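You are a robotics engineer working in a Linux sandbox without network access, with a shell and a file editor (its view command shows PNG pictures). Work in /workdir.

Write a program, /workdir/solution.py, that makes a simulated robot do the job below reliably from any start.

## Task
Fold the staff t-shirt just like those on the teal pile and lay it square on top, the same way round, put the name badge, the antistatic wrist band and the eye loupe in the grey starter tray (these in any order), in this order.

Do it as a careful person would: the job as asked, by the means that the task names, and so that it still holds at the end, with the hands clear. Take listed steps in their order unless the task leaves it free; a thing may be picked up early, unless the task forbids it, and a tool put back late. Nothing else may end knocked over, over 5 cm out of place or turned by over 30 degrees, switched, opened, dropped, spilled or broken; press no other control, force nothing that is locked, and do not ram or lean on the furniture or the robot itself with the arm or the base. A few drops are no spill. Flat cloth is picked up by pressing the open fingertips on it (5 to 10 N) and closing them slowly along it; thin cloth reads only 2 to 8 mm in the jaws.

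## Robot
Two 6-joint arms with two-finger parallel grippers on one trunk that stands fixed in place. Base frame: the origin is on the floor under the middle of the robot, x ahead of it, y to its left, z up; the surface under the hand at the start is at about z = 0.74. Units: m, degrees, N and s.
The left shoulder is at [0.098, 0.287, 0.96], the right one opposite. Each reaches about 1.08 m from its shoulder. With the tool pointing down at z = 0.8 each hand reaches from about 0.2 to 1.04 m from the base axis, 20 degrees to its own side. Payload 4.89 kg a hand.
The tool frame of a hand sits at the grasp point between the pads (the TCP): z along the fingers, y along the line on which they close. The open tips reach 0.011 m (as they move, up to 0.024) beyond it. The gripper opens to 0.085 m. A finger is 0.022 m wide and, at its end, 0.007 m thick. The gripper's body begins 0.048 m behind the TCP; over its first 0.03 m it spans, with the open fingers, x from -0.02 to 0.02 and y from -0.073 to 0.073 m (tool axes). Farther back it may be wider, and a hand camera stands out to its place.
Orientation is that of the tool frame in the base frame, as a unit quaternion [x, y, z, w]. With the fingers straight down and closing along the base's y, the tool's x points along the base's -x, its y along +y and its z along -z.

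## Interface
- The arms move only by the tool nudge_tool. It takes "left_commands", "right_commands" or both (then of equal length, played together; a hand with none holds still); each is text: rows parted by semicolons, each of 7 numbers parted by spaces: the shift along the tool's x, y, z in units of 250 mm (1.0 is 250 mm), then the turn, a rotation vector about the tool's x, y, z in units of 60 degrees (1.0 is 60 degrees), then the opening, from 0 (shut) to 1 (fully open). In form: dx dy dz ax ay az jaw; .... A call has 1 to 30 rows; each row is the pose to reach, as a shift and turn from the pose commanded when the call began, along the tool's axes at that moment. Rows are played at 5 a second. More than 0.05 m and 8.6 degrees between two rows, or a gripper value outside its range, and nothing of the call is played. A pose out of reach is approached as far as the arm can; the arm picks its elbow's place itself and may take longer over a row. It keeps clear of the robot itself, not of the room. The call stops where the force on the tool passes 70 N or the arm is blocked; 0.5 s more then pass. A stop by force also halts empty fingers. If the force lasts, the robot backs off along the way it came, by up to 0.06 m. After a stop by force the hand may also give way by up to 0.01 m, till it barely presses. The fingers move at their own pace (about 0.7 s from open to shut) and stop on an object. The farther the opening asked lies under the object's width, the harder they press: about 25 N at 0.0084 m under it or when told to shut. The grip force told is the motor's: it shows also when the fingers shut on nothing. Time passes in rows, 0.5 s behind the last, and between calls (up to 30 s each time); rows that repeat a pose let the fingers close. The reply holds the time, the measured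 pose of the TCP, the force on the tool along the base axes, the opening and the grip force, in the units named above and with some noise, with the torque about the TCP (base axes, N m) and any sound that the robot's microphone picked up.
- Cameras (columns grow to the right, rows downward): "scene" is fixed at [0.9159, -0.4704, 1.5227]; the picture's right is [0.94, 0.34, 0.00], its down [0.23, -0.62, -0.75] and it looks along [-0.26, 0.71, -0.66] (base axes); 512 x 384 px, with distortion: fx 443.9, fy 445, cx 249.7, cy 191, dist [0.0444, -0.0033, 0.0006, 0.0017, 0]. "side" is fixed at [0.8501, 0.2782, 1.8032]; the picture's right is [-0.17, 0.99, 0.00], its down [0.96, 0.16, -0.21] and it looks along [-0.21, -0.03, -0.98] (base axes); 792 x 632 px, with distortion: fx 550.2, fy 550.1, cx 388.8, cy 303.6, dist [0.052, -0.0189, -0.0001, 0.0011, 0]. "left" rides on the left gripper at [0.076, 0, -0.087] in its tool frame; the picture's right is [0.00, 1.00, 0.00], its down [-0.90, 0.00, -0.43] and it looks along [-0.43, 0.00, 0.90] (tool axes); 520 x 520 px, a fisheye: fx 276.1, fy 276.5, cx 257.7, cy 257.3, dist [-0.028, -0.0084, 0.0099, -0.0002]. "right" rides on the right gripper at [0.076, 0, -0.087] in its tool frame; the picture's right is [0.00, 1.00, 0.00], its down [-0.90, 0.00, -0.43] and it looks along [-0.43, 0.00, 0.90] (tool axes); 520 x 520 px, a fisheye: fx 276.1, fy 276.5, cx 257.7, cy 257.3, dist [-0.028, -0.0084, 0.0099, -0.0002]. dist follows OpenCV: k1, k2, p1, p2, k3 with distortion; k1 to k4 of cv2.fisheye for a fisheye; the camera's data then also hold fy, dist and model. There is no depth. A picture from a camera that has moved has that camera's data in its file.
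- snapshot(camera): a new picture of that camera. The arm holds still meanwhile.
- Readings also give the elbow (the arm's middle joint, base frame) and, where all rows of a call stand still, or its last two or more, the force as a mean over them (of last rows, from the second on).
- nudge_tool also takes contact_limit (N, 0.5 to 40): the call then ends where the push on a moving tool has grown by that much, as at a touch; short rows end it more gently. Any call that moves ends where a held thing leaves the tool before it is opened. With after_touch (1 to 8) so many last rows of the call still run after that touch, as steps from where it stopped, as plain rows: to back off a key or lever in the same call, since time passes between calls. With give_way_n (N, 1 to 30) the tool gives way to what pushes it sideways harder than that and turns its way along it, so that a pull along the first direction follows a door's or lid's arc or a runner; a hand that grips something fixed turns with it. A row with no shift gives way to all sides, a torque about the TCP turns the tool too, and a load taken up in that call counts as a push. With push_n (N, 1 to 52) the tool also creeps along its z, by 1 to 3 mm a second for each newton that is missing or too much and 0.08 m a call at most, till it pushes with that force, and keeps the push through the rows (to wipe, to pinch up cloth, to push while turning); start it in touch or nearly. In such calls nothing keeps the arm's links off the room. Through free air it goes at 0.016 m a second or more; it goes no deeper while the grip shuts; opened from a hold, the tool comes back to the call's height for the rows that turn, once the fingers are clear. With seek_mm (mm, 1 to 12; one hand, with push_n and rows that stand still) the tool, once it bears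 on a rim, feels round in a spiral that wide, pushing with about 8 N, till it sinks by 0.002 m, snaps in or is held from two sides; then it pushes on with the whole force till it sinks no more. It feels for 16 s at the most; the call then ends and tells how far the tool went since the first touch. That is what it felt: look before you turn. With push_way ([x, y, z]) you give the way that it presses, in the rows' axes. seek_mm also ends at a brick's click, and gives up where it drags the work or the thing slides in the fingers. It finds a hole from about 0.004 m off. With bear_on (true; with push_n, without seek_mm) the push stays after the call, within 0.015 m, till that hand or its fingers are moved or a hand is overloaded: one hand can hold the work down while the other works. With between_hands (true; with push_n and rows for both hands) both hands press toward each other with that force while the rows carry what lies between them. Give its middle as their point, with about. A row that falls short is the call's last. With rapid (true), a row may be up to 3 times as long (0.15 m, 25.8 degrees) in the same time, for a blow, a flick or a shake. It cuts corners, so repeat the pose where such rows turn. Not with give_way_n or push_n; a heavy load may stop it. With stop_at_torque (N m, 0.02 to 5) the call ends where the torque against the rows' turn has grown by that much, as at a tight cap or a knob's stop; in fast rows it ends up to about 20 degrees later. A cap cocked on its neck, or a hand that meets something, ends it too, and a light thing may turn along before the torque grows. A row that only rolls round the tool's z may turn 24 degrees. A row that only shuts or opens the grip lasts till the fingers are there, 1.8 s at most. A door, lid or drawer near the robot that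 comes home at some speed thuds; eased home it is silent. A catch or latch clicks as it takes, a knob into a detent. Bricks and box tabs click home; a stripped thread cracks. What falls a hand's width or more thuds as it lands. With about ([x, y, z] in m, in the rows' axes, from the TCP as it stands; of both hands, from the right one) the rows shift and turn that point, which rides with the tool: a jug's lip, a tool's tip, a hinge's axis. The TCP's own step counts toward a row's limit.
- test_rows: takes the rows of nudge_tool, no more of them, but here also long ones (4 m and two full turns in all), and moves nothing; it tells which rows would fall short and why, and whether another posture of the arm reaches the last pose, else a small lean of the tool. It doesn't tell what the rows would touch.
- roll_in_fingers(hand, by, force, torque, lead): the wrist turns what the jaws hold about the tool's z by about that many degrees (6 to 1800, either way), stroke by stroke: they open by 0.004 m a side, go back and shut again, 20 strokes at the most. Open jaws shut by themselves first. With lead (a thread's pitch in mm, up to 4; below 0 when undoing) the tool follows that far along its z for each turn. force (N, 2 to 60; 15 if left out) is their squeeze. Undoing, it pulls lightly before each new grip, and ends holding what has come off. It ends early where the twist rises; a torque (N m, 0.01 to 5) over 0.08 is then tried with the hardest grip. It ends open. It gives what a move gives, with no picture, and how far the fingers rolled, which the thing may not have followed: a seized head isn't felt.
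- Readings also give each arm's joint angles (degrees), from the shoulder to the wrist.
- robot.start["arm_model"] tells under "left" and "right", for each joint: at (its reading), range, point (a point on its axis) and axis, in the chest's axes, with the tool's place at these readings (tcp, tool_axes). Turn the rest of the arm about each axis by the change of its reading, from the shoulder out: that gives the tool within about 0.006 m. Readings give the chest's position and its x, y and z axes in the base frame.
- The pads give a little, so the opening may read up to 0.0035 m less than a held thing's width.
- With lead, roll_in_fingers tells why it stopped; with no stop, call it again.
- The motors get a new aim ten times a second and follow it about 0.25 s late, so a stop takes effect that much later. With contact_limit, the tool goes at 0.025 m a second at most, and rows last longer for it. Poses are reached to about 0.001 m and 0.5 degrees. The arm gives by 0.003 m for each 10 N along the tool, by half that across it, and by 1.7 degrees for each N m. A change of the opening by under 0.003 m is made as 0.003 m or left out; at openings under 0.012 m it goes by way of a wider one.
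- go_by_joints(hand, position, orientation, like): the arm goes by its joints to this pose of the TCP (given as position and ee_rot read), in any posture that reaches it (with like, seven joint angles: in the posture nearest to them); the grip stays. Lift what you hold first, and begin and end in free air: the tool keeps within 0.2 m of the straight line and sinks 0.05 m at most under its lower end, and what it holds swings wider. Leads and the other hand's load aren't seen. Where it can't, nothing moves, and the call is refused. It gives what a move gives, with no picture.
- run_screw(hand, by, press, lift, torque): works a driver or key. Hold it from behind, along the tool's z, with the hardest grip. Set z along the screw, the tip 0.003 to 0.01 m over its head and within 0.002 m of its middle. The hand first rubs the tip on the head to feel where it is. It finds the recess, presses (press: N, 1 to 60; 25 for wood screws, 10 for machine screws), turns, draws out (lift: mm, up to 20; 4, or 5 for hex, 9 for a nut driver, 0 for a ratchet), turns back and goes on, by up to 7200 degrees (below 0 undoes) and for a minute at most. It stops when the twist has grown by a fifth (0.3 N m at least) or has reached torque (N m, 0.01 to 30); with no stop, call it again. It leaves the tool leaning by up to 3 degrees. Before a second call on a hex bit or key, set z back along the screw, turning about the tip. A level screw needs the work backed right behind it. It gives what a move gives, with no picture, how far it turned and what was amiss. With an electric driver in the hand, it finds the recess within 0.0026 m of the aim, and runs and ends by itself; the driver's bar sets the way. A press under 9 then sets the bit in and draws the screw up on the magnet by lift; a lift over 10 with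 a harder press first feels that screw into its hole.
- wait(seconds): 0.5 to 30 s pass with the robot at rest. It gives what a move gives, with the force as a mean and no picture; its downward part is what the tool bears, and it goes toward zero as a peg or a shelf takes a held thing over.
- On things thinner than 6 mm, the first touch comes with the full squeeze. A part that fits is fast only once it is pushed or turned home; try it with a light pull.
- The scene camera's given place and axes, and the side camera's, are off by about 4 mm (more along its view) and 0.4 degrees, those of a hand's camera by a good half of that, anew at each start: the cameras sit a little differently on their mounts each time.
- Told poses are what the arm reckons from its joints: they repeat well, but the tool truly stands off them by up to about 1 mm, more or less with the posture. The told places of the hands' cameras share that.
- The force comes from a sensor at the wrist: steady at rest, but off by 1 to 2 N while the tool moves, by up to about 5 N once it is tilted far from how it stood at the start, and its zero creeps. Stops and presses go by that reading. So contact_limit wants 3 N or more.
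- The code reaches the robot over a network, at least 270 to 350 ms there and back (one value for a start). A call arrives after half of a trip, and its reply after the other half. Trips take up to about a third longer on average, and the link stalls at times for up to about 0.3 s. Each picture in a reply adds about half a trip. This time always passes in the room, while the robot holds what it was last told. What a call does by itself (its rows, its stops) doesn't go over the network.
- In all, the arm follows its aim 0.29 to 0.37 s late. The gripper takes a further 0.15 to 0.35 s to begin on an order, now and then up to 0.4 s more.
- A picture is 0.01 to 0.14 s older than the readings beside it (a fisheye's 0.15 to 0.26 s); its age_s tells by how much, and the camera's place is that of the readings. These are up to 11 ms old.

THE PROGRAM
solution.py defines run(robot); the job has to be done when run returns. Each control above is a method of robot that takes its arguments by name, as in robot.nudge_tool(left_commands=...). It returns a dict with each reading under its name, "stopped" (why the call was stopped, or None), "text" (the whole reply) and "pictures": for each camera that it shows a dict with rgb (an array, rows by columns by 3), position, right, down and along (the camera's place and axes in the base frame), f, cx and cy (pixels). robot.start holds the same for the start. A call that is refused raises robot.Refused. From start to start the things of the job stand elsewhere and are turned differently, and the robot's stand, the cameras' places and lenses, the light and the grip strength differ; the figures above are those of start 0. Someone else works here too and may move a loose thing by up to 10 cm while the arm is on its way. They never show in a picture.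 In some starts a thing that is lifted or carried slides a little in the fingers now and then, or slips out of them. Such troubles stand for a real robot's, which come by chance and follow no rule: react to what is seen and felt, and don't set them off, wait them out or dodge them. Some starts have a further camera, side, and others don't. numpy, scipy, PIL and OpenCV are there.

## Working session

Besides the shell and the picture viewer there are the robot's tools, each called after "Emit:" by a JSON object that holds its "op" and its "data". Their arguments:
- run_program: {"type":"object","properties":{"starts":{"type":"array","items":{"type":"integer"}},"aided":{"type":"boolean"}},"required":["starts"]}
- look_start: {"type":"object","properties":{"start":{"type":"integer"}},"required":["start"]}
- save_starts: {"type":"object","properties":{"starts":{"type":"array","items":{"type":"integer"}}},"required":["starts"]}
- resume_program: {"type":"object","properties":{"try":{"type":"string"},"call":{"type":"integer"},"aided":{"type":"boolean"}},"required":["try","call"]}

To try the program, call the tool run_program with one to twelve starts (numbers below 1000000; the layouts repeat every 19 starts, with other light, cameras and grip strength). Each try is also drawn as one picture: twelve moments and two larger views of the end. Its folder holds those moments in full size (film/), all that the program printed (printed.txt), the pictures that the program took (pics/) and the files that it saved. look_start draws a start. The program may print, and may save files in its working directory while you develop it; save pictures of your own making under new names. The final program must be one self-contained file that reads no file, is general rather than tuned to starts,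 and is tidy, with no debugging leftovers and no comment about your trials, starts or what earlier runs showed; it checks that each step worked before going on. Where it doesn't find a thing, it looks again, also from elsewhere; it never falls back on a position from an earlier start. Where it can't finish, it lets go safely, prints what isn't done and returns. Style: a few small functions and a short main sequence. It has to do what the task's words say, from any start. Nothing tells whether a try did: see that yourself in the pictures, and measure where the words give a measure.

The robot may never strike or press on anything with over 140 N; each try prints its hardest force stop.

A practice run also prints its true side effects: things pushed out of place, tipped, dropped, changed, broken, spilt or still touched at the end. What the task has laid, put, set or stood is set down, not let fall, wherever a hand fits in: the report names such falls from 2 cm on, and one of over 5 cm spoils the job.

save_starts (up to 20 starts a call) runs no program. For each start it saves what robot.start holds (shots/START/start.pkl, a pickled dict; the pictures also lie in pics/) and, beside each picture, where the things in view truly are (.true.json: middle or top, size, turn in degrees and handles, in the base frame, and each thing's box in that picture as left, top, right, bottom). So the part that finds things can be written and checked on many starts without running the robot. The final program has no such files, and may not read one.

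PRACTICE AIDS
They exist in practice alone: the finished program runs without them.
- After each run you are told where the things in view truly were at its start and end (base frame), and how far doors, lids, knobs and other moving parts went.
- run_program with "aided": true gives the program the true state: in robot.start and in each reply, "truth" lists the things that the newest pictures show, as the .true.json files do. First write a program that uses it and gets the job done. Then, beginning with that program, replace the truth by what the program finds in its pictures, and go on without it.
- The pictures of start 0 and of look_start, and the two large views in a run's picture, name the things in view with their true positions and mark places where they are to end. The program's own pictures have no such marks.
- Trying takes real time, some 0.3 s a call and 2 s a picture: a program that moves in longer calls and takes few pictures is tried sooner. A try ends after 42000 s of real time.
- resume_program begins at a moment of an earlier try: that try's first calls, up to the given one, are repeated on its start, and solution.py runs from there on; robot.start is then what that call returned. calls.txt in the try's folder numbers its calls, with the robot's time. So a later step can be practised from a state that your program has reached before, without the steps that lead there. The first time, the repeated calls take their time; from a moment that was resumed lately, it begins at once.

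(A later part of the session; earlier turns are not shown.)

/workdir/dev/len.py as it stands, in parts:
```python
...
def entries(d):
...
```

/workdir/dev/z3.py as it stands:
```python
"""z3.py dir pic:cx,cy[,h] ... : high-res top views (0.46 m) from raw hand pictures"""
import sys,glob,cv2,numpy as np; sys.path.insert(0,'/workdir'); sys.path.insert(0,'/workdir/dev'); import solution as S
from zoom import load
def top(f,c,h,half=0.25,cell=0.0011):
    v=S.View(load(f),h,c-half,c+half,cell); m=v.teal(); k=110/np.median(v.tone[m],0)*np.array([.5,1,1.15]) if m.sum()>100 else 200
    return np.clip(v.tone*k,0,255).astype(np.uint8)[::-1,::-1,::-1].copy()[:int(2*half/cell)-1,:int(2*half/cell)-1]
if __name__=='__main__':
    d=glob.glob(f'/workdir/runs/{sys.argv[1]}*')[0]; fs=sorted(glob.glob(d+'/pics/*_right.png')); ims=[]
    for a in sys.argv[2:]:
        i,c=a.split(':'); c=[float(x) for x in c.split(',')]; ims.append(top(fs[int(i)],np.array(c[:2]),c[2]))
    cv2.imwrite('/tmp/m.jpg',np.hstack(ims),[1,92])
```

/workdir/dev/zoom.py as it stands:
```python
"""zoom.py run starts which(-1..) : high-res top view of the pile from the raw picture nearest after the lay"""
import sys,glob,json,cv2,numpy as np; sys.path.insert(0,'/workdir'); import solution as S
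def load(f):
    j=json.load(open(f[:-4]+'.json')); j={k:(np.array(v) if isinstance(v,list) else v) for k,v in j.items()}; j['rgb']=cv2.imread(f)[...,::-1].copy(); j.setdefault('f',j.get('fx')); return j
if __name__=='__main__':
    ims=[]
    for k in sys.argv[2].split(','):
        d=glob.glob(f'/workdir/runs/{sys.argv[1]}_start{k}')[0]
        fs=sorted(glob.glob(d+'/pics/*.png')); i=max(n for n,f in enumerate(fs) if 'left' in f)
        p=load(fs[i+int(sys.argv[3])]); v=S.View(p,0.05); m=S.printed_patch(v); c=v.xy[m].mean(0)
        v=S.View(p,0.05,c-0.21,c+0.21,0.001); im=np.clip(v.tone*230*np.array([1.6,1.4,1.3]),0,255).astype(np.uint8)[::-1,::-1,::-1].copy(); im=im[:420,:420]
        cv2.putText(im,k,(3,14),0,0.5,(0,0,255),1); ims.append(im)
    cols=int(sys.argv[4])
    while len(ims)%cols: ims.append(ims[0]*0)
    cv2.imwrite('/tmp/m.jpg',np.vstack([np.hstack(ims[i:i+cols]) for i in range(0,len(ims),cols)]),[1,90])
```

Emit:
{"op": "run_program", "data": {"starts": [608,609,610,612,614,616,617,620,621,623,625,626], "aided": true}}

```text
start 608: the program ran to its end; ended at 479 s after 144 calls; force stops 0; side effects: none; picture: runs/047_start608/film.png
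truly, at the start (base frame, m): teal staff t-shirt middle [0.639, -0.113, 0.784], its own corners (two of the hem, then the upper outer ends) [[0.545, -0.114, 0.744], [0.652, -0.095, 0.742], [0.55, -0.235, 0.752], [0.575, -0.048, 0.741]], the middle of its top edge [0.748, -0.154, 0.744], 12% lying open; name badge middle [0.488, 0.315, 0.748], turned 110.0 degrees; grey starter tray inside top [0.738, 0.255, 0.744], turned -106.0 degrees; antistatic wrist band middle [0.578, 0.314, 0.749], turned -102.0 degrees; eye loupe middle [0.587, 0.391, 0.757], turned -166.0 degrees; grey starter tray middle [0.738, 0.255, 0.755], turned -106.0 degrees
truly, at the end (base frame, m): teal staff t-shirt middle [0.692, -0.108, 0.781], its own corners (two of the hem, then the upper outer ends) [[0.73, -0.069, 0.745], [0.615, -0.043, 0.742], [0.689, -0.196, 0.741], [0.724, -0.123, 0.772]], the middle of its top edge [0.71, -0.091, 0.744], 12% lying open; name badge middle [0.697, 0.215, 0.752], turned 74.0 degrees; grey starter tray inside top [0.738, 0.255, 0.744], turned -106.0 degrees; antistatic wrist band middle [0.755, 0.259, 0.753], turned -118.0 degrees; eye loupe middle [0.74, 0.32, 0.761], turned 178.0 degrees; grey starter tray middle [0.738, 0.255, 0.755], turned -106.0 degrees; folded teal t-shirt middle [0.669, -0.627, 0.769], turned -91.0 degrees; folded teal t-shirt middle [0.679, -0.621, 0.749], turned -91.0 degrees
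slid [-0.003, 0.006] 179.7
pinch 7.2
pinch 6.0
diagonal 0.004 843
pinch 4.8
pinch 4.5
flat 0.004 94 crease [-0.149, -0.108]
pinch 5.1 4.5
strip 90 w [0.27, 0.27] l 0.666 skew 0.014 out 0.012 at [0.002, 0.021]
pinch 3.9 6.9
double 90 w [0.27, 0.286] l 0.385 skew 0.021 out 0.007 at [-0.01, -0.003]
shoulders [[-0.114, 0.037], [0.113, 0.035]] flap 0.139
pinch 6.3 7.2
parcel 90 w [0.27, 0.285] l 0.253 skew 0.014 out 0.008 at [-0.007, 0.006]
slid [-0.002, -0.012] 179.0
slid [-0.007, -0.005] 179.3
pinch 7.5 7.5
past over [0.005, 0.085] [0.048, -0.003] print [0.011, -0.176]
fold left -0.002 0.325 expected 0.006
fold right -0.046 0.07 expected 0.006
pinch 7.2 0.0
again 0.0
fold_onto_pile: the right hand holds no cloth
slid [0.016, -0.002] 178.7
slid [0.015, 0.007] 179.3
home over [-0.008, -0.015] [-0.008, -0.003] print [-0.001, 0.008]
name badge: the name badge is not in the jaws
Not in place: t-shirt.

start 609: the program ran to its end; ended at 539 s after 157 calls; force stops 0; side effects: antistatic wrist band was let fall 4 cm into its place; picture: runs/047_start609/film.png
truly, at the start (base frame, m): teal staff t-shirt middle [0.677, -0.188, 0.784], its own corners (two of the hem, then the upper outer ends) [[0.583, -0.177, 0.745], [0.691, -0.172, 0.742], [0.571, -0.298, 0.752], [0.622, -0.115, 0.741]], the middle of its top edge [0.778, -0.243, 0.744], 12% lying open; name badge middle [0.503, 0.354, 0.748], turned -145.0 degrees; grey starter tray inside top [0.739, 0.326, 0.744], turned -82.0 degrees; antistatic wrist band middle [0.589, 0.281, 0.749], turned 7.0 degrees; eye loupe middle [0.608, 0.432, 0.757], turned -14.0 degrees
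truly, at the end (base frame, m): teal staff t-shirt middle [0.706, -0.007, 0.777], its own corners (two of the hem, then the upper outer ends) [[0.658, 0.044, 0.744], [0.68, 0.038, 0.741], [0.689, -0.057, 0.742], [0.724, -0.047, 0.766]], the middle of its top edge [0.765, 0.033, 0.746], 12% lying open; name badge middle [0.713, 0.27, 0.752], turned -80.0 degrees; grey starter tray inside top [0.739, 0.326, 0.744], turned -82.0 degrees; antistatic wrist band middle [0.711, 0.346, 0.753], turned 89.0 degrees; eye loupe middle [0.694, 0.393, 0.761], turned -5.0 degrees; grey starter tray middle [0.739, 0.326, 0.755], turned -82.0 degrees; folded teal t-shirt middle [0.657, -0.618, 0.769], turned -91.0 degrees; folded teal t-shirt middle [0.667, -0.611, 0.749], turned -91.0 degrees
slid [-0.002, 0.0] 178.0
pinch 6.0
pinch 5.3
diagonal 0.005 804
pinch 4.8
pinch 3.9
flat 0.004 91 crease [-0.132, -0.125]
pinch 3.2 3.2
strip 90 w [0.267, 0.255] l 0.666 skew -0.001 out 0.009 at [-0.003, 0.011]
pinch 3.9 3.9
double 91 w [0.262, 0.278] l 0.373 skew 0.012 out 0.008 at [-0.013, -0.005]
shoulders [[-0.109, 0.037], [0.109, 0.033]] flap 0.116
pinch 5.3 6.9
parcel 88 w [0.265, 0.28] l 0.273 skew 0.013 out 0.008 at [-0.005, -0.001]
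slid [0.001, -0.014] 179.7
slid [-0.01, -0.011] 178.3
pinch 6.0 3.9
past over [0.0, 0.074] [0.123, -0.004] print [0.0, -0.122]
fold left 0.08 0.072 expected 0.028
fold right -0.018 0.059 expected 0.028
pinch 6.0 0.0
again 0.0
fold_onto_pile: the right hand holds no cloth
slid [0.015, 0.001] 179.0
slid [0.013, -0.001] 179.7
home over [-0.008, -0.014] [-0.006, -0.003] print [-0.002, 0.007]
wrist band: stopped in row 11 (left hand): the held thing left the tool; the commanded pose is now the measured one
eye loupe: stopped in row 10 (left hand): the held thing left the tool; the commanded pose is now the measured one
eye loupe: something is in the way of the fingers at the eye loupe
eye loupe: the eye loupe is not in the jaws
eye loupe: the eye loupe is not in the jaws
Not in place: t-shirt.

start 610: the program ran to its end; ended at 341 s after 106 calls; force stops 0; side effects: none; picture: runs/047_start610/film.png
truly, at the start (base frame, m): teal staff t-shirt middle [0.467, -0.084, 0.784], its own corners (two of the hem, then the upper outer ends) [[0.373, -0.091, 0.745], [0.478, -0.066, 0.742], [0.384, -0.211, 0.752], [0.4, -0.023, 0.741]], the middle of its top edge [0.577, -0.119, 0.744], 12% lying open; name badge middle [0.297, 0.359, 0.748], turned 175.0 degrees; grey starter tray inside top [0.562, 0.31, 0.744], turned -94.0 degrees; antistatic wrist band middle [0.375, 0.289, 0.749], turned 55.0 degrees; eye loupe middle [0.421, 0.435, 0.757], turned -71.0 degrees; grey starter tray middle [0.562, 0.31, 0.755], turned -94.0 degrees
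truly, at the end (base frame, m): teal staff t-shirt middle [0.486, -0.08, 0.753], its own corners (two of the hem, then the upper outer ends) [[0.469, -0.149, 0.79], [0.553, -0.217, 0.753], [0.452, -0.15, 0.758], [0.529, -0.125, 0.746]], the middle of its top edge [0.485, -0.226, 0.744], 27% lying open; name badge middle [0.528, 0.262, 0.752], turned 86.0 degrees; grey starter tray inside top [0.562, 0.31, 0.744], turned -94.0 degrees; antistatic wrist band middle [0.577, 0.314, 0.753], turned 47.0 degrees; eye loupe middle [0.55, 0.374, 0.761], turned -75.0 degrees; grey starter tray middle [0.562, 0.31, 0.755], turned -94.0 degrees; folded teal t-shirt middle [0.449, -0.603, 0.769], turned -89.0 degrees; folded teal t-shirt middle [0.456, -0.609, 0.749], turned -90.0 degrees
slid [-0.0, -0.001] 179.9
pinch 4.8
pinch 4.1
diagonal 0.004 905
pinch 4.4
pinch 4.4
flat 0.005 92 crease [-0.122, -0.101]
pinch 4.1 4.4
strip 91 w [0.273, 0.259] l 0.668 skew 0.001 out 0.01 at [-0.001, 0.013]
pinch 4.8 3.7
double 91 w [0.278, 0.279] l 0.371 skew 0.009 out 0.006 at [-0.008, -0.003]
shoulders [[-0.116, 0.036], [0.117, 0.041]] flap 0.11
pinch 5.1 5.1
parcel 84 w [0.279, 0.274] l 0.353 skew 0.012 out 0.007 at [-0.015, -0.026]
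fold_onto_pile: the shirt is not folded square
slid [-0.003, -0.008] 180.3
home over [-0.008, -0.015] [-0.007, -0.004] print [-0.001, 0.007]
Not in place: t-shirt.

start 612: the program ran to its end; ended at 482 s after 150 calls; force stops 0; side effects: none; picture: runs/047_start612/film.png
truly, at the start (base frame, m): teal staff t-shirt middle [0.553, -0.156, 0.784], its own corners (two of the hem, then the upper outer ends) [[0.458, -0.149, 0.744], [0.566, -0.139, 0.742], [0.452, -0.27, 0.752], [0.495, -0.086, 0.741]], the middle of its top edge [0.657, -0.207, 0.744], 12% lying open; name badge middle [0.384, 0.349, 0.748], turned 157.0 degrees; grey starter tray inside top [0.649, 0.384, 0.744], turned -98.0 degrees; antistatic wrist band middle [0.465, 0.276, 0.749], turned -81.0 degrees; eye loupe middle [0.453, 0.423, 0.757], turned -40.0 degrees
truly, at the end (base frame, m): teal staff t-shirt middle [0.583, 0.065, 0.773], its own corners (two of the hem, then the upper outer ends) [[0.508, 0.101, 0.742], [0.589, 0.106, 0.741], [0.615, -0.03, 0.741], [0.577, 0.114, 0.791]], the middle of its top edge [0.696, 0.102, 0.742], 14% lying open; name badge middle [0.609, 0.336, 0.752], turned 82.0 degrees; grey starter tray inside top [0.649, 0.384, 0.744], turned -98.0 degrees; antistatic wrist band middle [0.66, 0.388, 0.753], turned -90.0 degrees; eye loupe middle [0.638, 0.447, 0.761], turned -47.0 degrees; grey starter tray middle [0.649, 0.384, 0.755], turned -98.0 degrees; folded teal t-shirt middle [0.56, -0.634, 0.769], turned -89.0 degrees; folded teal t-shirt middle [0.567, -0.624, 0.749], turned -89.0 degrees
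pinch 6.0
pinch 4.8
diagonal 0.004 907
pinch 4.1
pinch 2.4
flat 0.004 89 crease [-0.133, -0.139]
pinch 4.8 4.8
strip 90 w [0.277, 0.253] l 0.668 skew -0.009 out 0.017 at [0.001, 0.016]
pinch 4.1 5.6
double 87 w [0.279, 0.275] l 0.376 skew 0.007 out 0.008 at [0.007, 0.003]
shoulders [[-0.117, 0.041], [0.115, 0.034]] flap 0.12
pinch 4.1 7.6
parcel 84 w [0.278, 0.272] l 0.265 skew 0.003 out 0.004 at [-0.007, -0.003]
slid [0.004, -0.014] 180.0
pinch 3.2 5.2
past over [0.014, 0.056] [0.156, -0.004] print [0.018, -0.122]
fold left 0.06 0.056 expected 0.018
fold right -0.028 0.087 expected 0.018
pinch 7.1 0.0
again 0.0
fold_onto_pile: the right hand holds no cloth
put_down: stopped in row 21 (left hand): the held thing left the tool; the commanded pose is now the measured one
slid [0.007, 0.001] 180.7
home over [-0.008, -0.015] [-0.007, -0.003] print [-0.001, 0.008]
eye loupe: the eye loupe is no longer where it was
eye loupe: the eye loupe is not in the jaws
eye loupe: the eye loupe is not in the jaws
eye loupe: the eye loupe is no longer where it was
Not in place: t-shirt, eye loupe.

start 614: the program ran to its end; ended at 495 s after 145 calls; force stops 0; side effects: none; picture: runs/047_start614/film.png
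truly, at the start (base frame, m): teal staff t-shirt middle [0.678, -0.077, 0.784], its own corners (two of the hem, then the upper outer ends) [[0.584, -0.083, 0.745], [0.69, -0.058, 0.742], [0.594, -0.204, 0.752], [0.611, -0.015, 0.741]], the middle of its top edge [0.788, -0.113, 0.744], 12% lying open; name badge middle [0.532, 0.339, 0.748], turned 136.0 degrees; grey starter tray inside top [0.797, 0.287, 0.744], turned -78.0 degrees; antistatic wrist band middle [0.624, 0.299, 0.749], turned -102.0 degrees; eye loupe middle [0.61, 0.421, 0.757], turned -120.0 degrees
truly, at the end (base frame, m): teal staff t-shirt middle [0.661, -0.563, 0.782], its own corners (two of the hem, then the upper outer ends) [[0.668, -0.453, 0.741], [0.776, -0.403, 0.745], [0.626, -0.705, 0.78], [0.648, -0.484, 0.788]], the middle of its top edge [0.835, -0.698, 0.781], 33% lying open; name badge middle [0.779, 0.237, 0.752], turned 102.0 degrees; grey starter tray inside top [0.797, 0.287, 0.744], turned -78.0 degrees; antistatic wrist band middle [0.807, 0.305, 0.753], turned -88.0 degrees; eye loupe middle [0.769, 0.351, 0.761], turned -108.0 degrees; grey starter tray middle [0.797, 0.287, 0.755], turned -78.0 degrees; folded teal t-shirt middle [0.707, -0.612, 0.769], turned -87.0 degrees; folded teal t-shirt middle [0.723, -0.634, 0.749], turned -89.0 degrees
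slid [-0.003, 0.001] 178.7
pinch 7.6
pinch 6.5
diagonal 0.005 845
pinch 4.0
pinch 6.1
flat 0.004 90 crease [-0.129, -0.125]
pinch 6.5 4.7
strip 89 w [0.267, 0.262] l 0.669 skew -0.003 out 0.01 at [-0.003, 0.014]
pinch 4.0 4.4
double 89 w [0.266, 0.279] l 0.379 skew 0.012 out 0.008 at [-0.009, -0.001]
shoulders [[-0.112, 0.039], [0.108, 0.034]] flap 0.124
pinch 6.1 8.4
parcel 90 w [0.272, 0.272] l 0.262 skew 0.007 out 0.008 at [-0.009, 0.007]
slid [-0.008, -0.014] 180.3
slid [-0.009, -0.007] 179.3
pinch 7.2 6.8
past over [0.005, 0.064] [0.128, -0.003] print [0.008, -0.124]
fold left 0.056 0.154 expected 0.016
fold right -0.024 0.107 expected 0.016
pinch 6.8 0.0
again 3.6
laid over [0.05, -0.014] [0.115, 0.011] print [-0.04, 0.025]
slid [0.011, -0.015] 180.0
slid [0.009, -0.026] 179.3
slid [0.004, 0.002] 182.0
home over [0.027, -0.013] [0.131, 0.001] print [-0.008, 0.019]
name badge: the name badge is not in the jaws
The job is done.

start 616: the program ran to its end; ended at 272 s after 86 calls; force stops 0; side effects: none; picture: runs/047_start616/film.png
truly, at the start (base frame, m): teal staff t-shirt middle [0.698, -0.095, 0.784], its own corners (two of the hem, then the upper outer ends) [[0.604, -0.086, 0.744], [0.712, -0.078, 0.742], [0.596, -0.207, 0.752], [0.641, -0.024, 0.741]], the middle of its top edge [0.801, -0.147, 0.744], 12% lying open; name badge middle [0.548, 0.323, 0.748], turned -63.0 degrees; grey starter tray inside top [0.786, 0.256, 0.744], turned -101.0 degrees; antistatic wrist band middle [0.639, 0.311, 0.749], turned -63.0 degrees; eye loupe middle [0.618, 0.411, 0.757], turned -71.0 degrees
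truly, at the end (base frame, m): teal staff t-shirt middle [0.752, -0.06, 0.782], its own corners (two of the hem, then the upper outer ends) [[0.794, -0.034, 0.745], [0.772, 0.001, 0.742], [0.651, -0.048, 0.747], [0.797, -0.124, 0.747]], the middle of its top edge [0.677, -0.087, 0.778], 13% lying open; name badge middle [0.747, 0.215, 0.752], turned -102.0 degrees; grey starter tray inside top [0.786, 0.256, 0.744], turned -101.0 degrees; antistatic wrist band middle [0.802, 0.259, 0.753], turned -75.0 degrees; eye loupe middle [0.785, 0.325, 0.761], turned -83.0 degrees; grey starter tray middle [0.786, 0.256, 0.755], turned -101.0 degrees; folded teal t-shirt middle [0.701, -0.637, 0.769], turned -90.0 degrees; folded teal t-shirt middle [0.709, -0.641, 0.749], turned -91.0 degrees
slid [-0.0, -0.0] 179.7
pinch 4.1
pinch 4.3
diagonal 0.005 834
pinch 4.3
pinch 5.5
fold_onto_pile: stopped in row 5 (left hand): the held thing left the tool; the commanded pose is now the measured one
slid [-0.004, -0.004] 179.7
home over [-0.009, -0.014] [-0.007, -0.003] print [-0.002, 0.005]
Not in place: t-shirt.

start 617: the program ran to its end; ended at 353 s after 104 calls; force stops 0; side effects: none; picture: runs/047_start617/film.png
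truly, at the start (base frame, m): teal staff t-shirt middle [0.691, -0.113, 0.784], its own corners (two of the hem, then the upper outer ends) [[0.597, -0.114, 0.745], [0.704, -0.095, 0.742], [0.601, -0.235, 0.752], [0.628, -0.048, 0.741]], the middle of its top edge [0.8, -0.154, 0.744], 12% lying open; name badge middle [0.488, 0.31, 0.748], turned -77.0 degrees; grey starter tray inside top [0.75, 0.308, 0.744], turned -92.0 degrees; antistatic wrist band middle [0.561, 0.288, 0.749], turned -96.0 degrees; eye loupe middle [0.617, 0.408, 0.757], turned -27.0 degrees
truly, at the end (base frame, m): teal staff t-shirt middle [0.579, -0.069, 0.752], its own corners (two of the hem, then the upper outer ends) [[0.573, -0.208, 0.756], [0.618, -0.179, 0.751], [0.55, -0.147, 0.759], [0.63, -0.118, 0.745]], the middle of its top edge [0.582, -0.262, 0.742], 28% lying open; name badge middle [0.717, 0.258, 0.752], turned -92.0 degrees; grey starter tray inside top [0.751, 0.308, 0.744], turned -92.0 degrees; antistatic wrist band middle [0.762, 0.316, 0.753], turned -97.0 degrees; eye loupe middle [0.734, 0.372, 0.761], turned -29.0 degrees; grey starter tray middle [0.751, 0.308, 0.755], turned -92.0 degrees; folded teal t-shirt middle [0.651, -0.639, 0.769], turned -90.0 degrees; folded teal t-shirt middle [0.657, -0.644, 0.749], turned -92.0 degrees
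slid [-0.001, -0.0] 179.7
pinch 4.4
pinch 4.8
diagonal 0.004 768
pinch 3.7
pinch 3.3
flat 0.004 90 crease [-0.125, -0.122]
pinch 3.3 3.7
strip 90 w [0.264, 0.251] l 0.669 skew -0.006 out 0.011 at [-0.003, 0.015]
pinch 5.6 5.2
double 91 w [0.274, 0.272] l 0.367 skew 0.026 out 0.009 at [-0.018, 0.002]
shoulders [[-0.113, 0.04], [0.113, 0.037]] flap 0.11
pinch 4.8 4.4
parcel 89 w [0.267, 0.274] l 0.364 skew 0.02 out 0.006 at [-0.013, -0.006]
fold_onto_pile: the shirt is not folded square
slid [-0.003, -0.005] 179.0
home over [-0.008, -0.012] [-0.005, -0.003] print [-0.002, 0.005]
Not in place: t-shirt.

start 620: the program ran to its end; ended at 347 s after 100 calls; force stops 0; side effects: none; picture: runs/047_start620/film.png
truly, at the start (base frame, m): teal staff t-shirt middle [0.755, -0.072, 0.784], its own corners (two of the hem, then the upper outer ends) [[0.66, -0.081, 0.744], [0.765, -0.052, 0.742], [0.676, -0.201, 0.752], [0.685, -0.012, 0.741]], the middle of its top edge [0.866, -0.103, 0.744], 12% lying open; name badge middle [0.598, 0.396, 0.748], turned 164.0 degrees; grey starter tray inside top [0.87, 0.359, 0.744], turned -91.0 degrees; antistatic wrist band middle [0.682, 0.286, 0.749], turned 95.0 degrees; eye loupe middle [0.686, 0.393, 0.757], turned 89.0 degrees
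truly, at the end (base frame, m): teal staff t-shirt middle [0.707, -0.007, 0.754], its own corners (two of the hem, then the upper outer ends) [[0.688, -0.065, 0.784], [0.747, -0.104, 0.793], [0.648, -0.059, 0.757], [0.76, -0.058, 0.747]], the middle of its top edge [0.704, -0.163, 0.75], 24% lying open; name badge middle [0.838, 0.308, 0.752], turned 90.0 degrees; grey starter tray inside top [0.87, 0.359, 0.744], turned -91.0 degrees; antistatic wrist band middle [0.882, 0.368, 0.753], turned 92.0 degrees; eye loupe middle [0.852, 0.421, 0.761], turned 88.0 degrees; grey starter tray middle [0.87, 0.359, 0.755], turned -91.0 degrees; folded teal t-shirt middle [0.755, -0.634, 0.769], turned -89.0 degrees; folded teal t-shirt middle [0.761, -0.641, 0.749], turned -91.0 degrees
pinch 6.9
pinch 4.8
diagonal 0.005 916
pinch 5.2
pinch 6.4
flat 0.004 91 crease [-0.118, -0.112]
pinch 4.8 4.8
strip 90 w [0.261, 0.255] l 0.666 skew 0.001 out 0.008 at [-0.004, 0.009]
pinch 6.0 7.1
double 81 w [0.264, 0.272] l 0.355 skew -0.006 out 0.008 at [0.01, -0.017]
shoulders [[-0.11, 0.033], [0.11, 0.041]] flap 0.11
pinch 4.3 2.4
again 4.1
parcel 82 w [0.261, 0.272] l 0.328 skew -0.003 out 0.011 at [-0.018, 0.042]
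fold_onto_pile: the shirt is not folded square
home over [-0.006, -0.012] [-0.006, -0.006] print [0.0, 0.004]
Not in place: t-shirt.

start 621: the program ran to its end; ended at 262 s after 84 calls; force stops 0; side effects: none; picture: runs/047_start621/film.png
truly, at the start (base frame, m): teal staff t-shirt middle [0.433, -0.145, 0.784], its own corners (two of the hem, then the upper outer ends) [[0.338, -0.138, 0.744], [0.446, -0.128, 0.742], [0.332, -0.259, 0.752], [0.375, -0.075, 0.741]], the middle of its top edge [0.537, -0.196, 0.744], 12% lying open; name badge middle [0.316, 0.31, 0.748], turned -118.0 degrees; grey starter tray inside top [0.537, 0.411, 0.744], turned -87.0 degrees; antistatic wrist band middle [0.403, 0.276, 0.749], turned -83.0 degrees; eye loupe middle [0.403, 0.391, 0.757], turned -4.0 degrees; grey starter tray middle [0.537, 0.411, 0.755], turned -87.0 degrees
truly, at the end (base frame, m): teal staff t-shirt middle [0.531, -0.116, 0.747], its own corners (two of the hem, then the upper outer ends) [[0.436, 0.21, 0.746], [0.621, 0.253, 0.742], [0.835, -0.255, 0.748], [0.549, -0.252, 0.745]], the middle of its top edge [0.499, -0.417, 0.742], 62% lying open; name badge middle [0.507, 0.353, 0.752], turned -86.0 degrees; grey starter tray inside top [0.537, 0.411, 0.744], turned -87.0 degrees; antistatic wrist band middle [0.545, 0.415, 0.753], turned -82.0 degrees; eye loupe middle [0.514, 0.471, 0.761], turned -2.0 degrees; grey starter tray middle [0.537, 0.411, 0.755], turned -87.0 degrees; folded teal t-shirt middle [0.448, -0.621, 0.769], turned -92.0 degrees; folded teal t-shirt middle [0.455, -0.628, 0.749], turned -94.0 degrees
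slid [-0.004, 0.007] 177.0
pinch 5.2
pinch 4.7
diagonal 0.004 1002
pinch 5.2
pinch 6.5
flat 0.005 99 crease [-0.111, -0.03]
fold_onto_pile: the shirt does not lie flat on its face
slid [-0.003, -0.003] 176.7
home over [-0.313, 0.073] [0.509, -0.092] print
Not in place: t-shirt.

start 623: the program ran to its end; ended at 377 s after 121 calls; force stops 0; side effects: none; picture: runs/047_start623/film.png
truly, at the start (base frame, m): teal staff t-shirt middle [0.466, -0.092, 0.784], its own corners (two of the hem, then the upper outer ends) [[0.372, -0.086, 0.744], [0.48, -0.075, 0.742], [0.367, -0.208, 0.752], [0.407, -0.023, 0.741]], the middle of its top edge [0.571, -0.141, 0.744], 12% lying open; name badge middle [0.306, 0.328, 0.748], turned -43.0 degrees; grey starter tray inside top [0.552, 0.24, 0.744], turned -93.0 degrees; antistatic wrist band middle [0.401, 0.277, 0.749], turned -93.0 degrees; eye loupe middle [0.406, 0.361, 0.757], turned -103.0 degrees; grey starter tray middle [0.552, 0.24, 0.755], turned -93.0 degrees
truly, at the end (base frame, m): teal staff t-shirt middle [0.476, -0.081, 0.778], its own corners (two of the hem, then the upper outer ends) [[0.577, -0.122, 0.745], [0.47, 0.023, 0.789], [0.587, -0.05, 0.741], [0.504, -0.111, 0.741]], the middle of its top edge [0.426, -0.008, 0.742], 13% lying open; name badge middle [0.519, 0.18, 0.752], turned -92.0 degrees; grey starter tray inside top [0.554, 0.224, 0.744], turned -92.0 degrees; antistatic wrist band middle [0.563, 0.238, 0.753], turned -93.0 degrees; eye loupe middle [0.537, 0.292, 0.761], turned -104.0 degrees; grey starter tray middle [0.554, 0.224, 0.755], turned -92.0 degrees; folded teal t-shirt middle [0.449, -0.612, 0.769], turned -90.0 degrees; folded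 teal t-shirt middle [0.457, -0.615, 0.749], turned -91.0 degrees
slid [-0.001, -0.001] 179.7
pinch 6.3
pinch 4.9
diagonal 0.005 936
pinch 5.3
pinch 6.3
flat 0.004 93 crease [-0.126, -0.101]
pinch 4.6 4.9
strip 90 w [0.271, 0.267] l 0.662 skew 0.013 out 0.01 at [-0.0, 0.015]
pinch 7.3 0.0
again 0.0
fold_onto_pile: the right hand holds no cloth
slid [0.0, -0.007] 179.3
home over [-0.009, -0.013] [-0.008, -0.004] print [0.001, 0.006]
wrist band: something is in the way of the fingers at the wrist band
eye loupe: something is in the way of the eye loupe in the tray
Not in place: t-shirt.

start 625: the program ran to its end; ended at 566 s after 178 calls; force stops 0; side effects: none; picture: runs/047_start625/film.png
truly, at the start (base frame, m): teal staff t-shirt middle [0.682, -0.116, 0.784], its own corners (two of the hem, then the upper outer ends) [[0.588, -0.106, 0.744], [0.696, -0.1, 0.742], [0.578, -0.227, 0.752], [0.627, -0.044, 0.741]], the middle of its top edge [0.785, -0.17, 0.744], 12% lying open; name badge middle [0.497, 0.373, 0.748], turned -125.0 degrees; grey starter tray inside top [0.728, 0.304, 0.744], turned -70.0 degrees; antistatic wrist band middle [0.576, 0.325, 0.749], turned -95.0 degrees; eye loupe middle [0.556, 0.474, 0.757], turned 119.0 degrees; grey starter tray middle [0.728, 0.304, 0.755], turned -70.0 degrees
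truly, at the end (base frame, m): teal staff t-shirt middle [0.683, -0.033, 0.773], its own corners (two of the hem, then the upper outer ends) [[0.604, -0.017, 0.742], [0.68, 0.06, 0.743], [0.706, -0.102, 0.741], [0.662, -0.009, 0.745]], the middle of its top edge [0.7, -0.051, 0.742], 14% lying open; name badge middle [0.716, 0.249, 0.752], turned -70.0 degrees; grey starter tray inside top [0.728, 0.304, 0.744], turned -70.0 degrees; antistatic wrist band middle [0.739, 0.316, 0.753], turned -70.0 degrees; eye loupe middle [0.691, 0.36, 0.761], turned 139.0 degrees; grey starter tray middle [0.728, 0.304, 0.755], turned -70.0 degrees; folded teal t-shirt middle [0.672, -0.562, 0.769], turned -88.0 degrees; folded teal t-shirt middle [0.676, -0.559, 0.749], turned -90.0 degrees
slid [0.004, 0.002] 181.5
pinch 4.3
pinch 4.3
diagonal 0.005 795
pinch 4.3
pinch 5.2
flat 0.005 92 crease [-0.132, -0.124]
pinch 3.6 3.2
strip 90 w [0.258, 0.258] l 0.672 skew -0.0 out 0.008 at [-0.003, 0.011]
pinch 4.9 4.9
double 90 w [0.253, 0.277] l 0.382 skew 0.002 out 0.008 at [-0.007, 0.002]
shoulders [[-0.106, 0.039], [0.105, 0.029]] flap 0.127
pinch 4.0 4.3
parcel 84 w [0.259, 0.277] l 0.269 skew 0.004 out 0.006 at [-0.005, 0.002]
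slid [-0.007, -0.013] 181.9
slid [-0.01, -0.012] 181.2
pinch 6.5 4.3
past over [-0.001, 0.067] [0.175, -0.005] print [-0.005, -0.144]
fold left 0.066 0.181 expected 0.022
fold right -0.018 0.111 expected 0.022
pinch 4.3 0.0
again 0.0
fold_onto_pile: the right hand holds no cloth
slid [0.005, 0.004] 180.2
slid [0.016, 0.002] 181.5
home over [-0.008, -0.014] [-0.008, -0.003] print [-0.002, 0.006]
name badge: the name badge is not in the jaws
eye loupe: the eye loupe is not in the jaws
eye loupe: the eye loupe is not in the jaws
eye loupe: the eye loupe is no longer where it was
eye loupe: the eye loupe is not in the jaws
Not in place: t-shirt, eye loupe.

start 626: the program ran to its end; ended at 414 s after 123 calls; force stops 0; side effects: none; picture: runs/047_start626/film.png
truly, at the start (base frame, m): teal staff t-shirt middle [0.562, -0.065, 0.784], its own corners (two of the hem, then the upper outer ends) [[0.468, -0.062, 0.745], [0.575, -0.047, 0.742], [0.467, -0.183, 0.752], [0.501, 0.003, 0.741]], the middle of its top edge [0.669, -0.11, 0.744], 12% lying open; name badge middle [0.441, 0.39, 0.748], turned 127.0 degrees; grey starter tray inside top [0.679, 0.367, 0.744], turned -104.0 degrees; antistatic wrist band middle [0.527, 0.335, 0.749], turned -82.0 degrees; eye loupe middle [0.486, 0.489, 0.757], turned -65.0 degrees; grey starter tray middle [0.679, 0.367, 0.755], turned -104.0 degrees
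truly, at the end (base frame, m): teal staff t-shirt middle [0.585, -0.547, 0.793], its own corners (two of the hem, then the upper outer ends) [[0.679, -0.507, 0.794], [0.677, -0.625, 0.801], [0.646, -0.563, 0.786], [0.589, -0.504, 0.784]], the middle of its top edge [0.791, -0.569, 0.78], 31% lying open; name badge middle [0.456, 0.46, 0.748], turned 125.0 degrees; grey starter tray inside top [0.679, 0.367, 0.744], turned -104.0 degrees; antistatic wrist band middle [0.692, 0.371, 0.753], turned -97.0 degrees; eye loupe middle [0.487, 0.49, 0.757], turned -65.0 degrees; grey starter tray middle [0.679, 0.367, 0.755], turned -104.0 degrees; folded teal t-shirt middle [0.602, -0.53, 0.769], turned -89.0 degrees; folded teal t-shirt middle [0.61, -0.549, 0.749], turned -90.0 degrees
slid [0.005, 0.002] -177.9
pinch 5.3
pinch 4.8
diagonal 0.004 878
pinch 4.8
pinch 5.6
flat 0.004 92 crease [-0.136, -0.128]
pinch 5.3 3.2
strip 91 w [0.269, 0.265] l 0.664 skew 0.011 out 0.01 at [-0.002, 0.014]
pinch 7.1 4.1
double 92 w [0.266, 0.277] l 0.378 skew 0.021 out 0.009 at [-0.013, -0.006]
shoulders [[-0.112, 0.04], [0.11, 0.033]] flap 0.127
pinch 5.3 6.5
parcel 91 w [0.272, 0.277] l 0.26 skew 0.016 out 0.007 at [-0.005, -0.0]
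slid [-0.004, -0.015] -178.3
pinch 7.7 6.5
past over [0.01, 0.066] [0.007, -0.002] print [-0.007, -0.17]
fold left 0.065 0.127 expected 0.013
fold right 0.035 0.245 expected 0.013
pinch 6.5 8.0
laid over [0.015, 0.015] [0.005, 0.005] print [-0.017, -0.038]
slid [-0.005, -0.012] -175.9
home over [0.017, 0.021] [0.019, -0.004] print [-0.013, -0.041]
name badge: the name badge is not in the jaws
eye loupe: something is in the way of the fingers at the eye loupe
name badge: something is in the way of the fingers at the name badge
[0.45 0.46 0.77] is out of reach for the left hand
let_go: [0.45 0.46 0.77] is out of reach for the left hand
Not in place: name badge, wrist band, eye loupe.
```

```bash
cd /workdir; cat dev/sheet.py | head -20; python3 dev/z4.py 047 past,laid 608 609 612 614 625 626
```

```text
import sys,glob,cv2,numpy as np
# sheet.py run tags cols [scale] [y_left y_right]: crops of the saved top views, one per start and tag
run,tags,cols=sys.argv[1],sys.argv[2].split(','),int(sys.argv[3]); sc=float(sys.argv[4]) if len(sys.argv)>4 else 1
yl,yr=(float(sys.argv[5]),float(sys.argv[6])) if len(sys.argv)>6 else (0.35,-0.85)
X0=[.425,.425,.225,.425,.325,.475,.475,.475,.475,.425,.425,.325,.525,.225,.475,.225,.425,.425,.375]
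ims=[]
for d in sorted(sum([glob.glob(f'/workdir/runs/{r}*') for r in run.split(',')],[])):
    k=int(d.split('start')[1].split('_')[0]); x0=X0[k%19]
    for f in sorted(sum([glob.glob(d+f'/v*_{t}.png') for t in tags],[])):
        im=cv2.imread(f); r=int((1.35-x0-0.7)/0.002); im=im[r:r+375,int((0.62-yl)/0.002):int((0.62-yr)/0.002)]
        im=cv2.resize(im,None,fx=sc,fy=sc,interpolation=cv2.INTER_AREA if sc<1 else cv2.INTER_CUBIC); cv2.putText(im,d.split('/')[-1].replace('start','')+' '+f.split('/')[-1][1:-4],(3,14),0,0.5,(0,0,255),1); ims.append(im)
while len(ims)%cols: ims.append(ims[0]*0)
cv2.imwrite('/tmp/m.jpg',np.vstack([np.hstack(ims[i:i+cols]) for i in range(0,len(ims),cols)]),[1,88])
```

View /tmp/m.jpg

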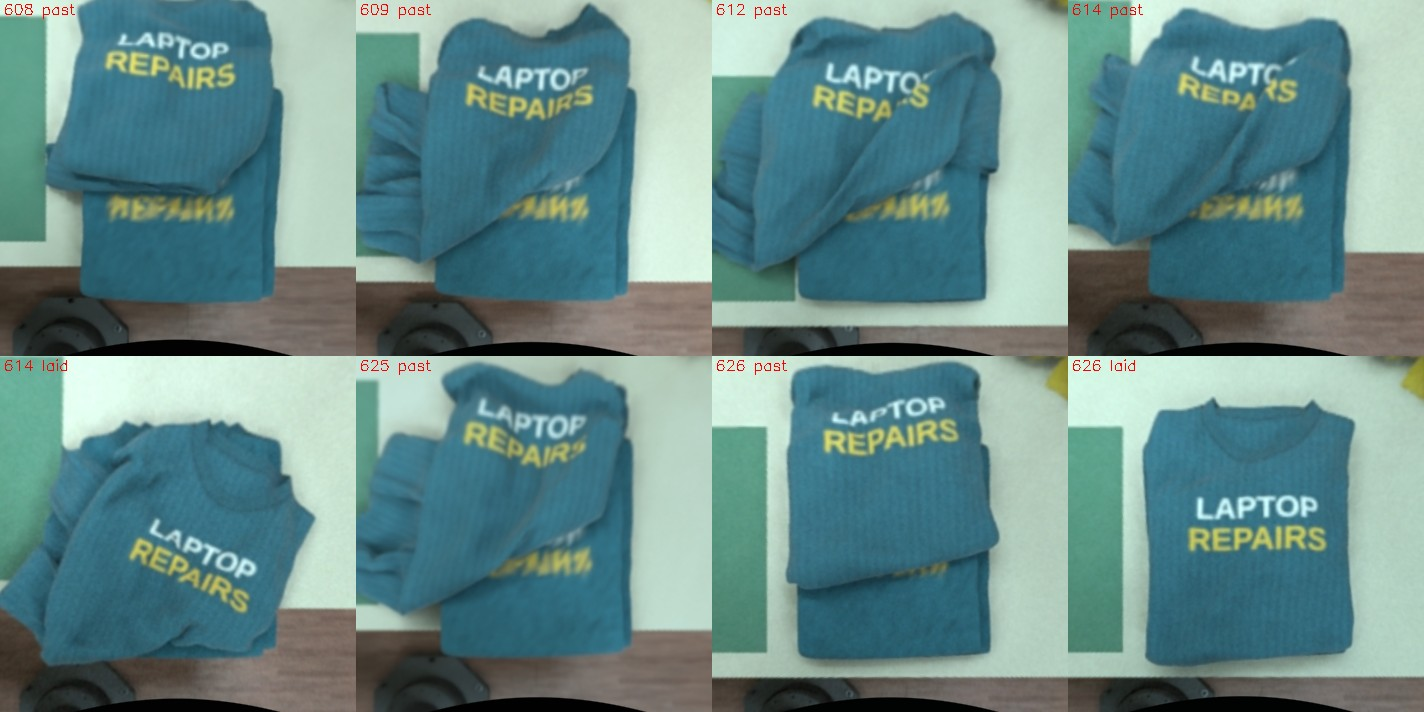

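```bash
cd /workdir; cat > dev/hem.py <<'E'
import sys,glob,numpy as np; sys.path.insert(0,'/workdir/dev')
from len import entries
r=lambda a:np.round(a,3).tolist()
for k in sys.argv[2:]:
    E=[e for e in entries(glob.glob(f'/workdir/runs/{sys.argv[1]}_start{k}')[0])]
    P=[i for i,e in enumerate(E) if e['push']]
    # the shoulder pinch: both hands low, to the right of y=-0.15, after the hem pinch
    hem=[i for i in P if E[i]['l'][1]>0.03 and E[i]['r'][1]>0.03]
    if not hem: continue
    print('==',k)
    for e in E[hem[-1]+4:hem[-1]+int(__import__('os').environ.get('N',19))]:
        if 'own' not in e: continue
        h=e['own'][:2][np.argsort(e['own'][:2,0])]; c=e['c']
        if e['push'] or min(e['l'][2],e['r'][2])>0.95 and max(e['w'])<20 or e['r'][2]>1.15 and e['l'][1]>0.28 and abs(e['r'][1])<0.2:
            print(e['t'],'push' if e['push'] else '    ','L',r(e['l']),'R',r(e['r']),e['w'],'hem',r(h),'neck',r(e['neck']),'ys',r(np.sort(c[:,1])),'top',e['top'])
E
python3 dev/hem.py 047 608 609 612 614 625 626 610 617 620 | cut -c1-250
```

```text
== 608
204.8      L [0.452, 0.3, 1.103] R [0.644, -0.184, 1.183] (42.9, 85.2) hem [[0.588, -0.284, 0.761], [0.673, -0.271, 0.76]] neck [0.618, -0.371, 0.742] ys [-0.369, -0.353, -0.027, 0.001] top 0.789
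218.7 push L [0.49, -0.336, 0.77] R [0.72, -0.344, 0.773] (6.9, 43.2) hem [[0.58, -0.293, 0.76], [0.668, -0.28, 0.76]] neck [0.615, -0.376, 0.742] ys [-0.402, -0.369, -0.033, -0.007] top 0.789
227.1 push L [0.489, -0.336, 0.77] R [0.72, -0.344, 0.768] (6.3, 7.2) hem [[0.58, -0.296, 0.759], [0.668, -0.283, 0.761]] neck [0.618, -0.381, 0.745] ys [-0.402, -0.359, -0.035, -0.01] top 0.789
237.5      L [0.451, 0.299, 1.105] R [0.635, -0.12, 1.184] (42.9, 84.9) hem [[0.577, -0.203, 0.783], [0.665, -0.199, 0.768]] neck [0.626, -0.153, 0.768] ys [-0.235, -0.231, -0.007, 0.01] top 0.798
== 609
210.2      L [0.448, 0.299, 1.105] R [0.636, -0.13, 1.184] (42.8, 85.1) hem [[0.576, -0.231, 0.763], [0.652, -0.208, 0.75]] neck [0.6, -0.308, 0.742] ys [-0.298, -0.29, 0.03, 0.05] top 0.79
224.2 push L [0.481, -0.278, 0.77] R [0.704, -0.285, 0.772] (5.3, 42.8) hem [[0.566, -0.238, 0.761], [0.645, -0.216, 0.75]] neck [0.593, -0.315, 0.742] ys [-0.338, -0.303, 0.028, 0.04] top 0.789
232.7 push L [0.481, -0.278, 0.77] R [0.704, -0.284, 0.768] (5.3, 6.9) hem [[0.566, -0.242, 0.76], [0.646, -0.224, 0.75]] neck [0.597, -0.314, 0.744] ys [-0.338, -0.287, 0.025, 0.034] top 0.789
243.5      L [0.448, 0.3, 1.105] R [0.622, -0.076, 1.183] (42.8, 85.1) hem [[0.567, -0.186, 0.779], [0.639, -0.185, 0.764]] neck [0.603, -0.175, 0.795] ys [-0.196, -0.192, 0.045, 0.049] top 0.809
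== 612
181.9      L [0.45, 0.301, 1.102] R [0.544, -0.108, 1.184] (42.4, 85.3) hem [[0.483, -0.195, 0.766], [0.534, -0.166, 0.751]] neck [0.511, -0.273, 0.742] ys [-0.276, -0.258, 0.065, 0.085] top 0.794
190.5 push L [0.393, -0.237, 0.768] R [0.632, -0.259, 0.773] (4.1, 42.4) hem [[0.474, -0.204, 0.768], [0.527, -0.176, 0.751]] neck [0.505, -0.281, 0.742] ys [-0.297, -0.28, 0.058, 0.078] top 0.794
195.7 push L [0.393, -0.237, 0.768] R [0.632, -0.258, 0.768] (4.1, 7.6) hem [[0.474, -0.207, 0.77], [0.528, -0.182, 0.751]] neck [0.508, -0.281, 0.742] ys [-0.296, -0.261, 0.053, 0.075] top 0.794
205.9      L [0.449, 0.3, 1.105] R [0.552, -0.043, 1.184] (42.8, 85.3) hem [[0.474, -0.126, 0.785], [0.52, -0.157, 0.762]] neck [0.52, -0.096, 0.774] ys [-0.173, -0.138, 0.058, 0.094] top 0.801
238.0 push L [0.391, -0.148, 0.773] R [0.624, -0.167, 0.779] (3.2, 5.2) hem [[0.469, -0.136, 0.783], [0.519, -0.162, 0.76]] neck [0.511, -0.106, 0.777] ys [-0.186, -0.145, 0.05, 0.095] top 0.799
242.1      L [0.403, 0.009, 1.104] R [0.638, -0.018, 1.104] (2.8, 2.4) hem [[0.52, 0.026, 0.742], [0.567, 0.018, 0.742]] neck [0.513, 0.04, 1.017] ys [-0.048, -0.003, 0.094, 0.106] top 1.099
248.4      L [0.502, -0.246, 1.107] R [0.508, -0.483, 1.108] (2.8, 2.4) hem [[0.547, -0.078, 0.742], [0.605, -0.091, 0.75]] neck [0.546, -0.351, 1.013] ys [-0.522, -0.273, -0.149, -0.041] top 1.102
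== 614
204.6      L [0.45, 0.301, 1.103] R [0.679, -0.154, 1.184] (42.8, 85.1) hem [[0.627, -0.253, 0.769], [0.699, -0.228, 0.75]] neck [0.639, -0.331, 0.742] ys [-0.328, -0.311, 0.012, 0.025] top 0.792
218.5 push L [0.528, -0.296, 0.769] R [0.749, -0.312, 0.773] (6.1, 42.4) hem [[0.618, -0.263, 0.767], [0.692, -0.237, 0.75]] neck [0.633, -0.339, 0.742] ys [-0.356, -0.333, 0.002, 0.017] top 0.792
227.1 push L [0.527, -0.296, 0.769] R [0.749, -0.312, 0.768] (6.1, 8.4) hem [[0.617, -0.265, 0.766], [0.693, -0.242, 0.753]] neck [0.637, -0.341, 0.743] ys [-0.356, -0.319, 0.001, 0.016] top 0.792
237.4      L [0.448, 0.3, 1.102] R [0.672, -0.094, 1.184] (42.4, 85.1) hem [[0.613, -0.172, 0.789], [0.688, -0.196, 0.765]] neck [0.64, -0.143, 0.773] ys [-0.206, -0.204, 0.022, 0.034] top 0.808
== 625
210.4      L [0.451, 0.3, 1.103] R [0.625, -0.16, 1.184] (43.2, 85.1) hem [[0.527, -0.247, 0.75], [0.636, -0.237, 0.75]] neck [0.596, -0.333, 0.742] ys [-0.331, -0.311, 0.02, 0.026] top 0.789
223.7 push L [0.479, -0.303, 0.769] R [0.694, -0.319, 0.773] (4.0, 43.2) hem [[0.516, -0.255, 0.75], [0.628, -0.247, 0.75]] neck [0.589, -0.343, 0.742] ys [-0.363, -0.338, 0.016, 0.018] top 0.789
227.0 push L [0.479, -0.303, 0.769] R [0.695, -0.318, 0.769] (4.0, 4.3) hem [[0.517, -0.258, 0.75], [0.629, -0.255, 0.75]] neck [0.595, -0.344, 0.744] ys [-0.361, -0.361, 0.007, 0.014] top 0.789
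237.1      L [0.45, 0.3, 1.105] R [0.615, -0.094, 1.184] (42.8, 85.1) hem [[0.507, -0.188, 0.77], [0.617, -0.185, 0.775]] neck [0.592, -0.129, 0.78] ys [-0.211, -0.199, 0.018, 0.042] top 0.802
== 626
200.4      L [0.449, 0.299, 1.106] R [0.58, -0.096, 1.183] (42.8, 85.2) hem [[0.531, -0.216, 0.758], [0.609, -0.141, 0.749]] neck [0.541, -0.275, 0.742] ys [-0.269, -0.268, 0.059, 0.073] top 0.791
214.0 push L [0.424, -0.248, 0.768] R [0.652, -0.253, 0.773] (5.3, 42.3) hem [[0.522, -0.225, 0.757], [0.602, -0.151, 0.749]] neck [0.535, -0.284, 0.742] ys [-0.307, -0.27, 0.053, 0.065] top 0.791
222.1 push L [0.424, -0.248, 0.768] R [0.653, -0.252, 0.768] (5.3, 6.5) hem [[0.522, -0.23, 0.756], [0.606, -0.16, 0.749]] neck [0.538, -0.285, 0.742] ys [-0.307, -0.268, 0.049, 0.056] top 0.791
232.5      L [0.452, 0.299, 1.104] R [0.563, -0.04, 1.183] (42.0, 85.2) hem [[0.514, -0.109, 0.784], [0.601, -0.136, 0.75]] neck [0.535, -0.076, 0.78] ys [-0.155, -0.151, 0.068, 0.073] top 0.801
266.0 push L [0.413, -0.153, 0.775] R [0.648, -0.143, 0.778] (7.7, 6.5) hem [[0.51, -0.116, 0.785], [0.601, -0.14, 0.749]] neck [0.532, -0.086, 0.779] ys [-0.155, -0.149, 0.068, 0.071] top 0.793
270.1      L [0.409, 0.008, 1.098] R [0.642, 0.006, 1.099] (6.5, 5.3) hem [[0.589, -0.005, 1.05], [0.728, 0.072, 0.742]] neck [0.53, 0.038, 1.018] ys [-0.039, -0.006, 0.054, 0.073] top 1.095
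== 610
197.8      L [0.451, 0.299, 1.104] R [0.538, -0.124, 1.183] (42.8, 84.7) hem [[0.491, -0.234, 0.781], [0.584, -0.229, 0.753]] neck [0.494, -0.297, 0.742] ys [-0.297, -0.279, 0.045, 0.059] top 0.79
210.8 push L [0.38, -0.271, 0.769] R [0.619, -0.268, 0.773] (5.1, 42.8) hem [[0.478, -0.245, 0.777], [0.577, -0.238, 0.752]] neck [0.488, -0.305, 0.742] ys [-0.33, -0.281, 0.038, 0.049] top 0.79
218.7 push L [0.38, -0.271, 0.769] R [0.619, -0.268, 0.768] (5.1, 5.1) hem [[0.478, -0.249, 0.776], [0.576, -0.246, 0.75]] neck [0.495, -0.306, 0.742] ys [-0.307, -0.268, 0.035, 0.045] top 0.789
228.9      L [0.451, 0.298, 1.105] R [0.527, -0.072, 1.184] (42.8, 85.3) hem [[0.469, -0.149, 0.79], [0.553, -0.217, 0.753]] neck [0.485, -0.226, 0.744] ys [-0.269, -0.226, 0.063, 0.078] top 0.796
232.7      L [0.452, 0.298, 1.196] R [0.518, -0.078, 1.273] (34.0, 34.3) hem [[0.469, -0.149, 0.79], [0.553, -0.217, 0.753]] neck [0.485, -0.226, 0.744] ys [-0.269, -0.226, 0.063, 0.078] top 0.796
== 617
205.2      L [0.451, 0.299, 1.105] R [0.634, -0.141, 1.184] (42.9, 85.1) hem [[0.589, -0.261, 0.759], [0.636, -0.224, 0.751]] neck [0.594, -0.308, 0.742] ys [-0.298, -0.295, 0.026, 0.047] top 0.783
218.9 push L [0.477, -0.275, 0.77] R [0.704, -0.281, 0.774] (4.8, 43.3) hem [[0.584, -0.266, 0.759], [0.633, -0.229, 0.75]] neck [0.593, -0.314, 0.742] ys [-0.337, -0.296, 0.023, 0.043] top 0.781
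228.2 push L [0.476, -0.275, 0.77] R [0.705, -0.281, 0.768] (4.8, 4.4) hem [[0.583, -0.27, 0.759], [0.633, -0.236, 0.75]] neck [0.596, -0.317, 0.742] ys [-0.308, -0.305, 0.02, 0.037] top 0.781
238.8      L [0.451, 0.3, 1.104] R [0.616, -0.082, 1.184] (42.9, 85.1) hem [[0.573, -0.208, 0.756], [0.618, -0.179, 0.751]] neck [0.582, -0.262, 0.742] ys [-0.271, -0.244, 0.076, 0.088] top 0.787
242.8      L [0.451, 0.3, 1.194] R [0.607, -0.088, 1.272] (33.7, 33.7) hem [[0.573, -0.208, 0.756], [0.618, -0.179, 0.751]] neck [0.582, -0.262, 0.742] ys [-0.271, -0.244, 0.076, 0.088] top 0.787
== 620
216.1      L [0.451, 0.3, 1.105] R [0.73, -0.099, 1.185] (42.8, 85.3) hem [[0.676, -0.214, 0.78], [0.761, -0.198, 0.79]] neck [0.699, -0.279, 0.742] ys [-0.31, -0.256, 0.032, 0.08] top 0.803
225.6 push L [0.58, -0.232, 0.77] R [0.8, -0.265, 0.772] (4.3, 42.4) hem [[0.665, -0.227, 0.775], [0.752, -0.205, 0.79]] neck [0.692, -0.283, 0.742] ys [-0.278, -0.213, 0.027, 0.071] top 0.803
229.1 push L [0.58, -0.232, 0.77] R [0.8, -0.264, 0.768] (4.3, 2.4) hem [[0.665, -0.228, 0.775], [0.753, -0.212, 0.788]] neck [0.698, -0.276, 0.757] ys [-0.279, -0.213, 0.026, 0.071] top 0.801
235.3 push L [0.58, -0.232, 0.77] R [0.803, -0.257, 0.768] (4.3, 4.1) hem [[0.664, -0.227, 0.775], [0.751, -0.209, 0.788]] neck [0.7, -0.274, 0.751] ys [-0.263, -0.213, 0.026, 0.071] top 0.8
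245.9      L [0.449, 0.301, 1.103] R [0.748, -0.059, 1.184] (42.0, 85.3) hem [[0.688, -0.065, 0.784], [0.747, -0.104, 0.793]] neck [0.704, -0.163, 0.75] ys [-0.18, -0.126, 0.118, 0.162] top 0.8
249.6      L [0.449, 0.301, 1.192] R [0.736, -0.065, 1.271] (34.0, 34.0) hem [[0.688, -0.065, 0.784], [0.747, -0.104, 0.793]] neck [0.704, -0.163, 0.75] ys [-0.18, -0.126, 0.118, 0.162] top 0.8
```

```bash
cd /workdir; python3 dev/sheet.py 047 parcel 5 0.9 0.2 -0.42
```

```text
(no output)
```

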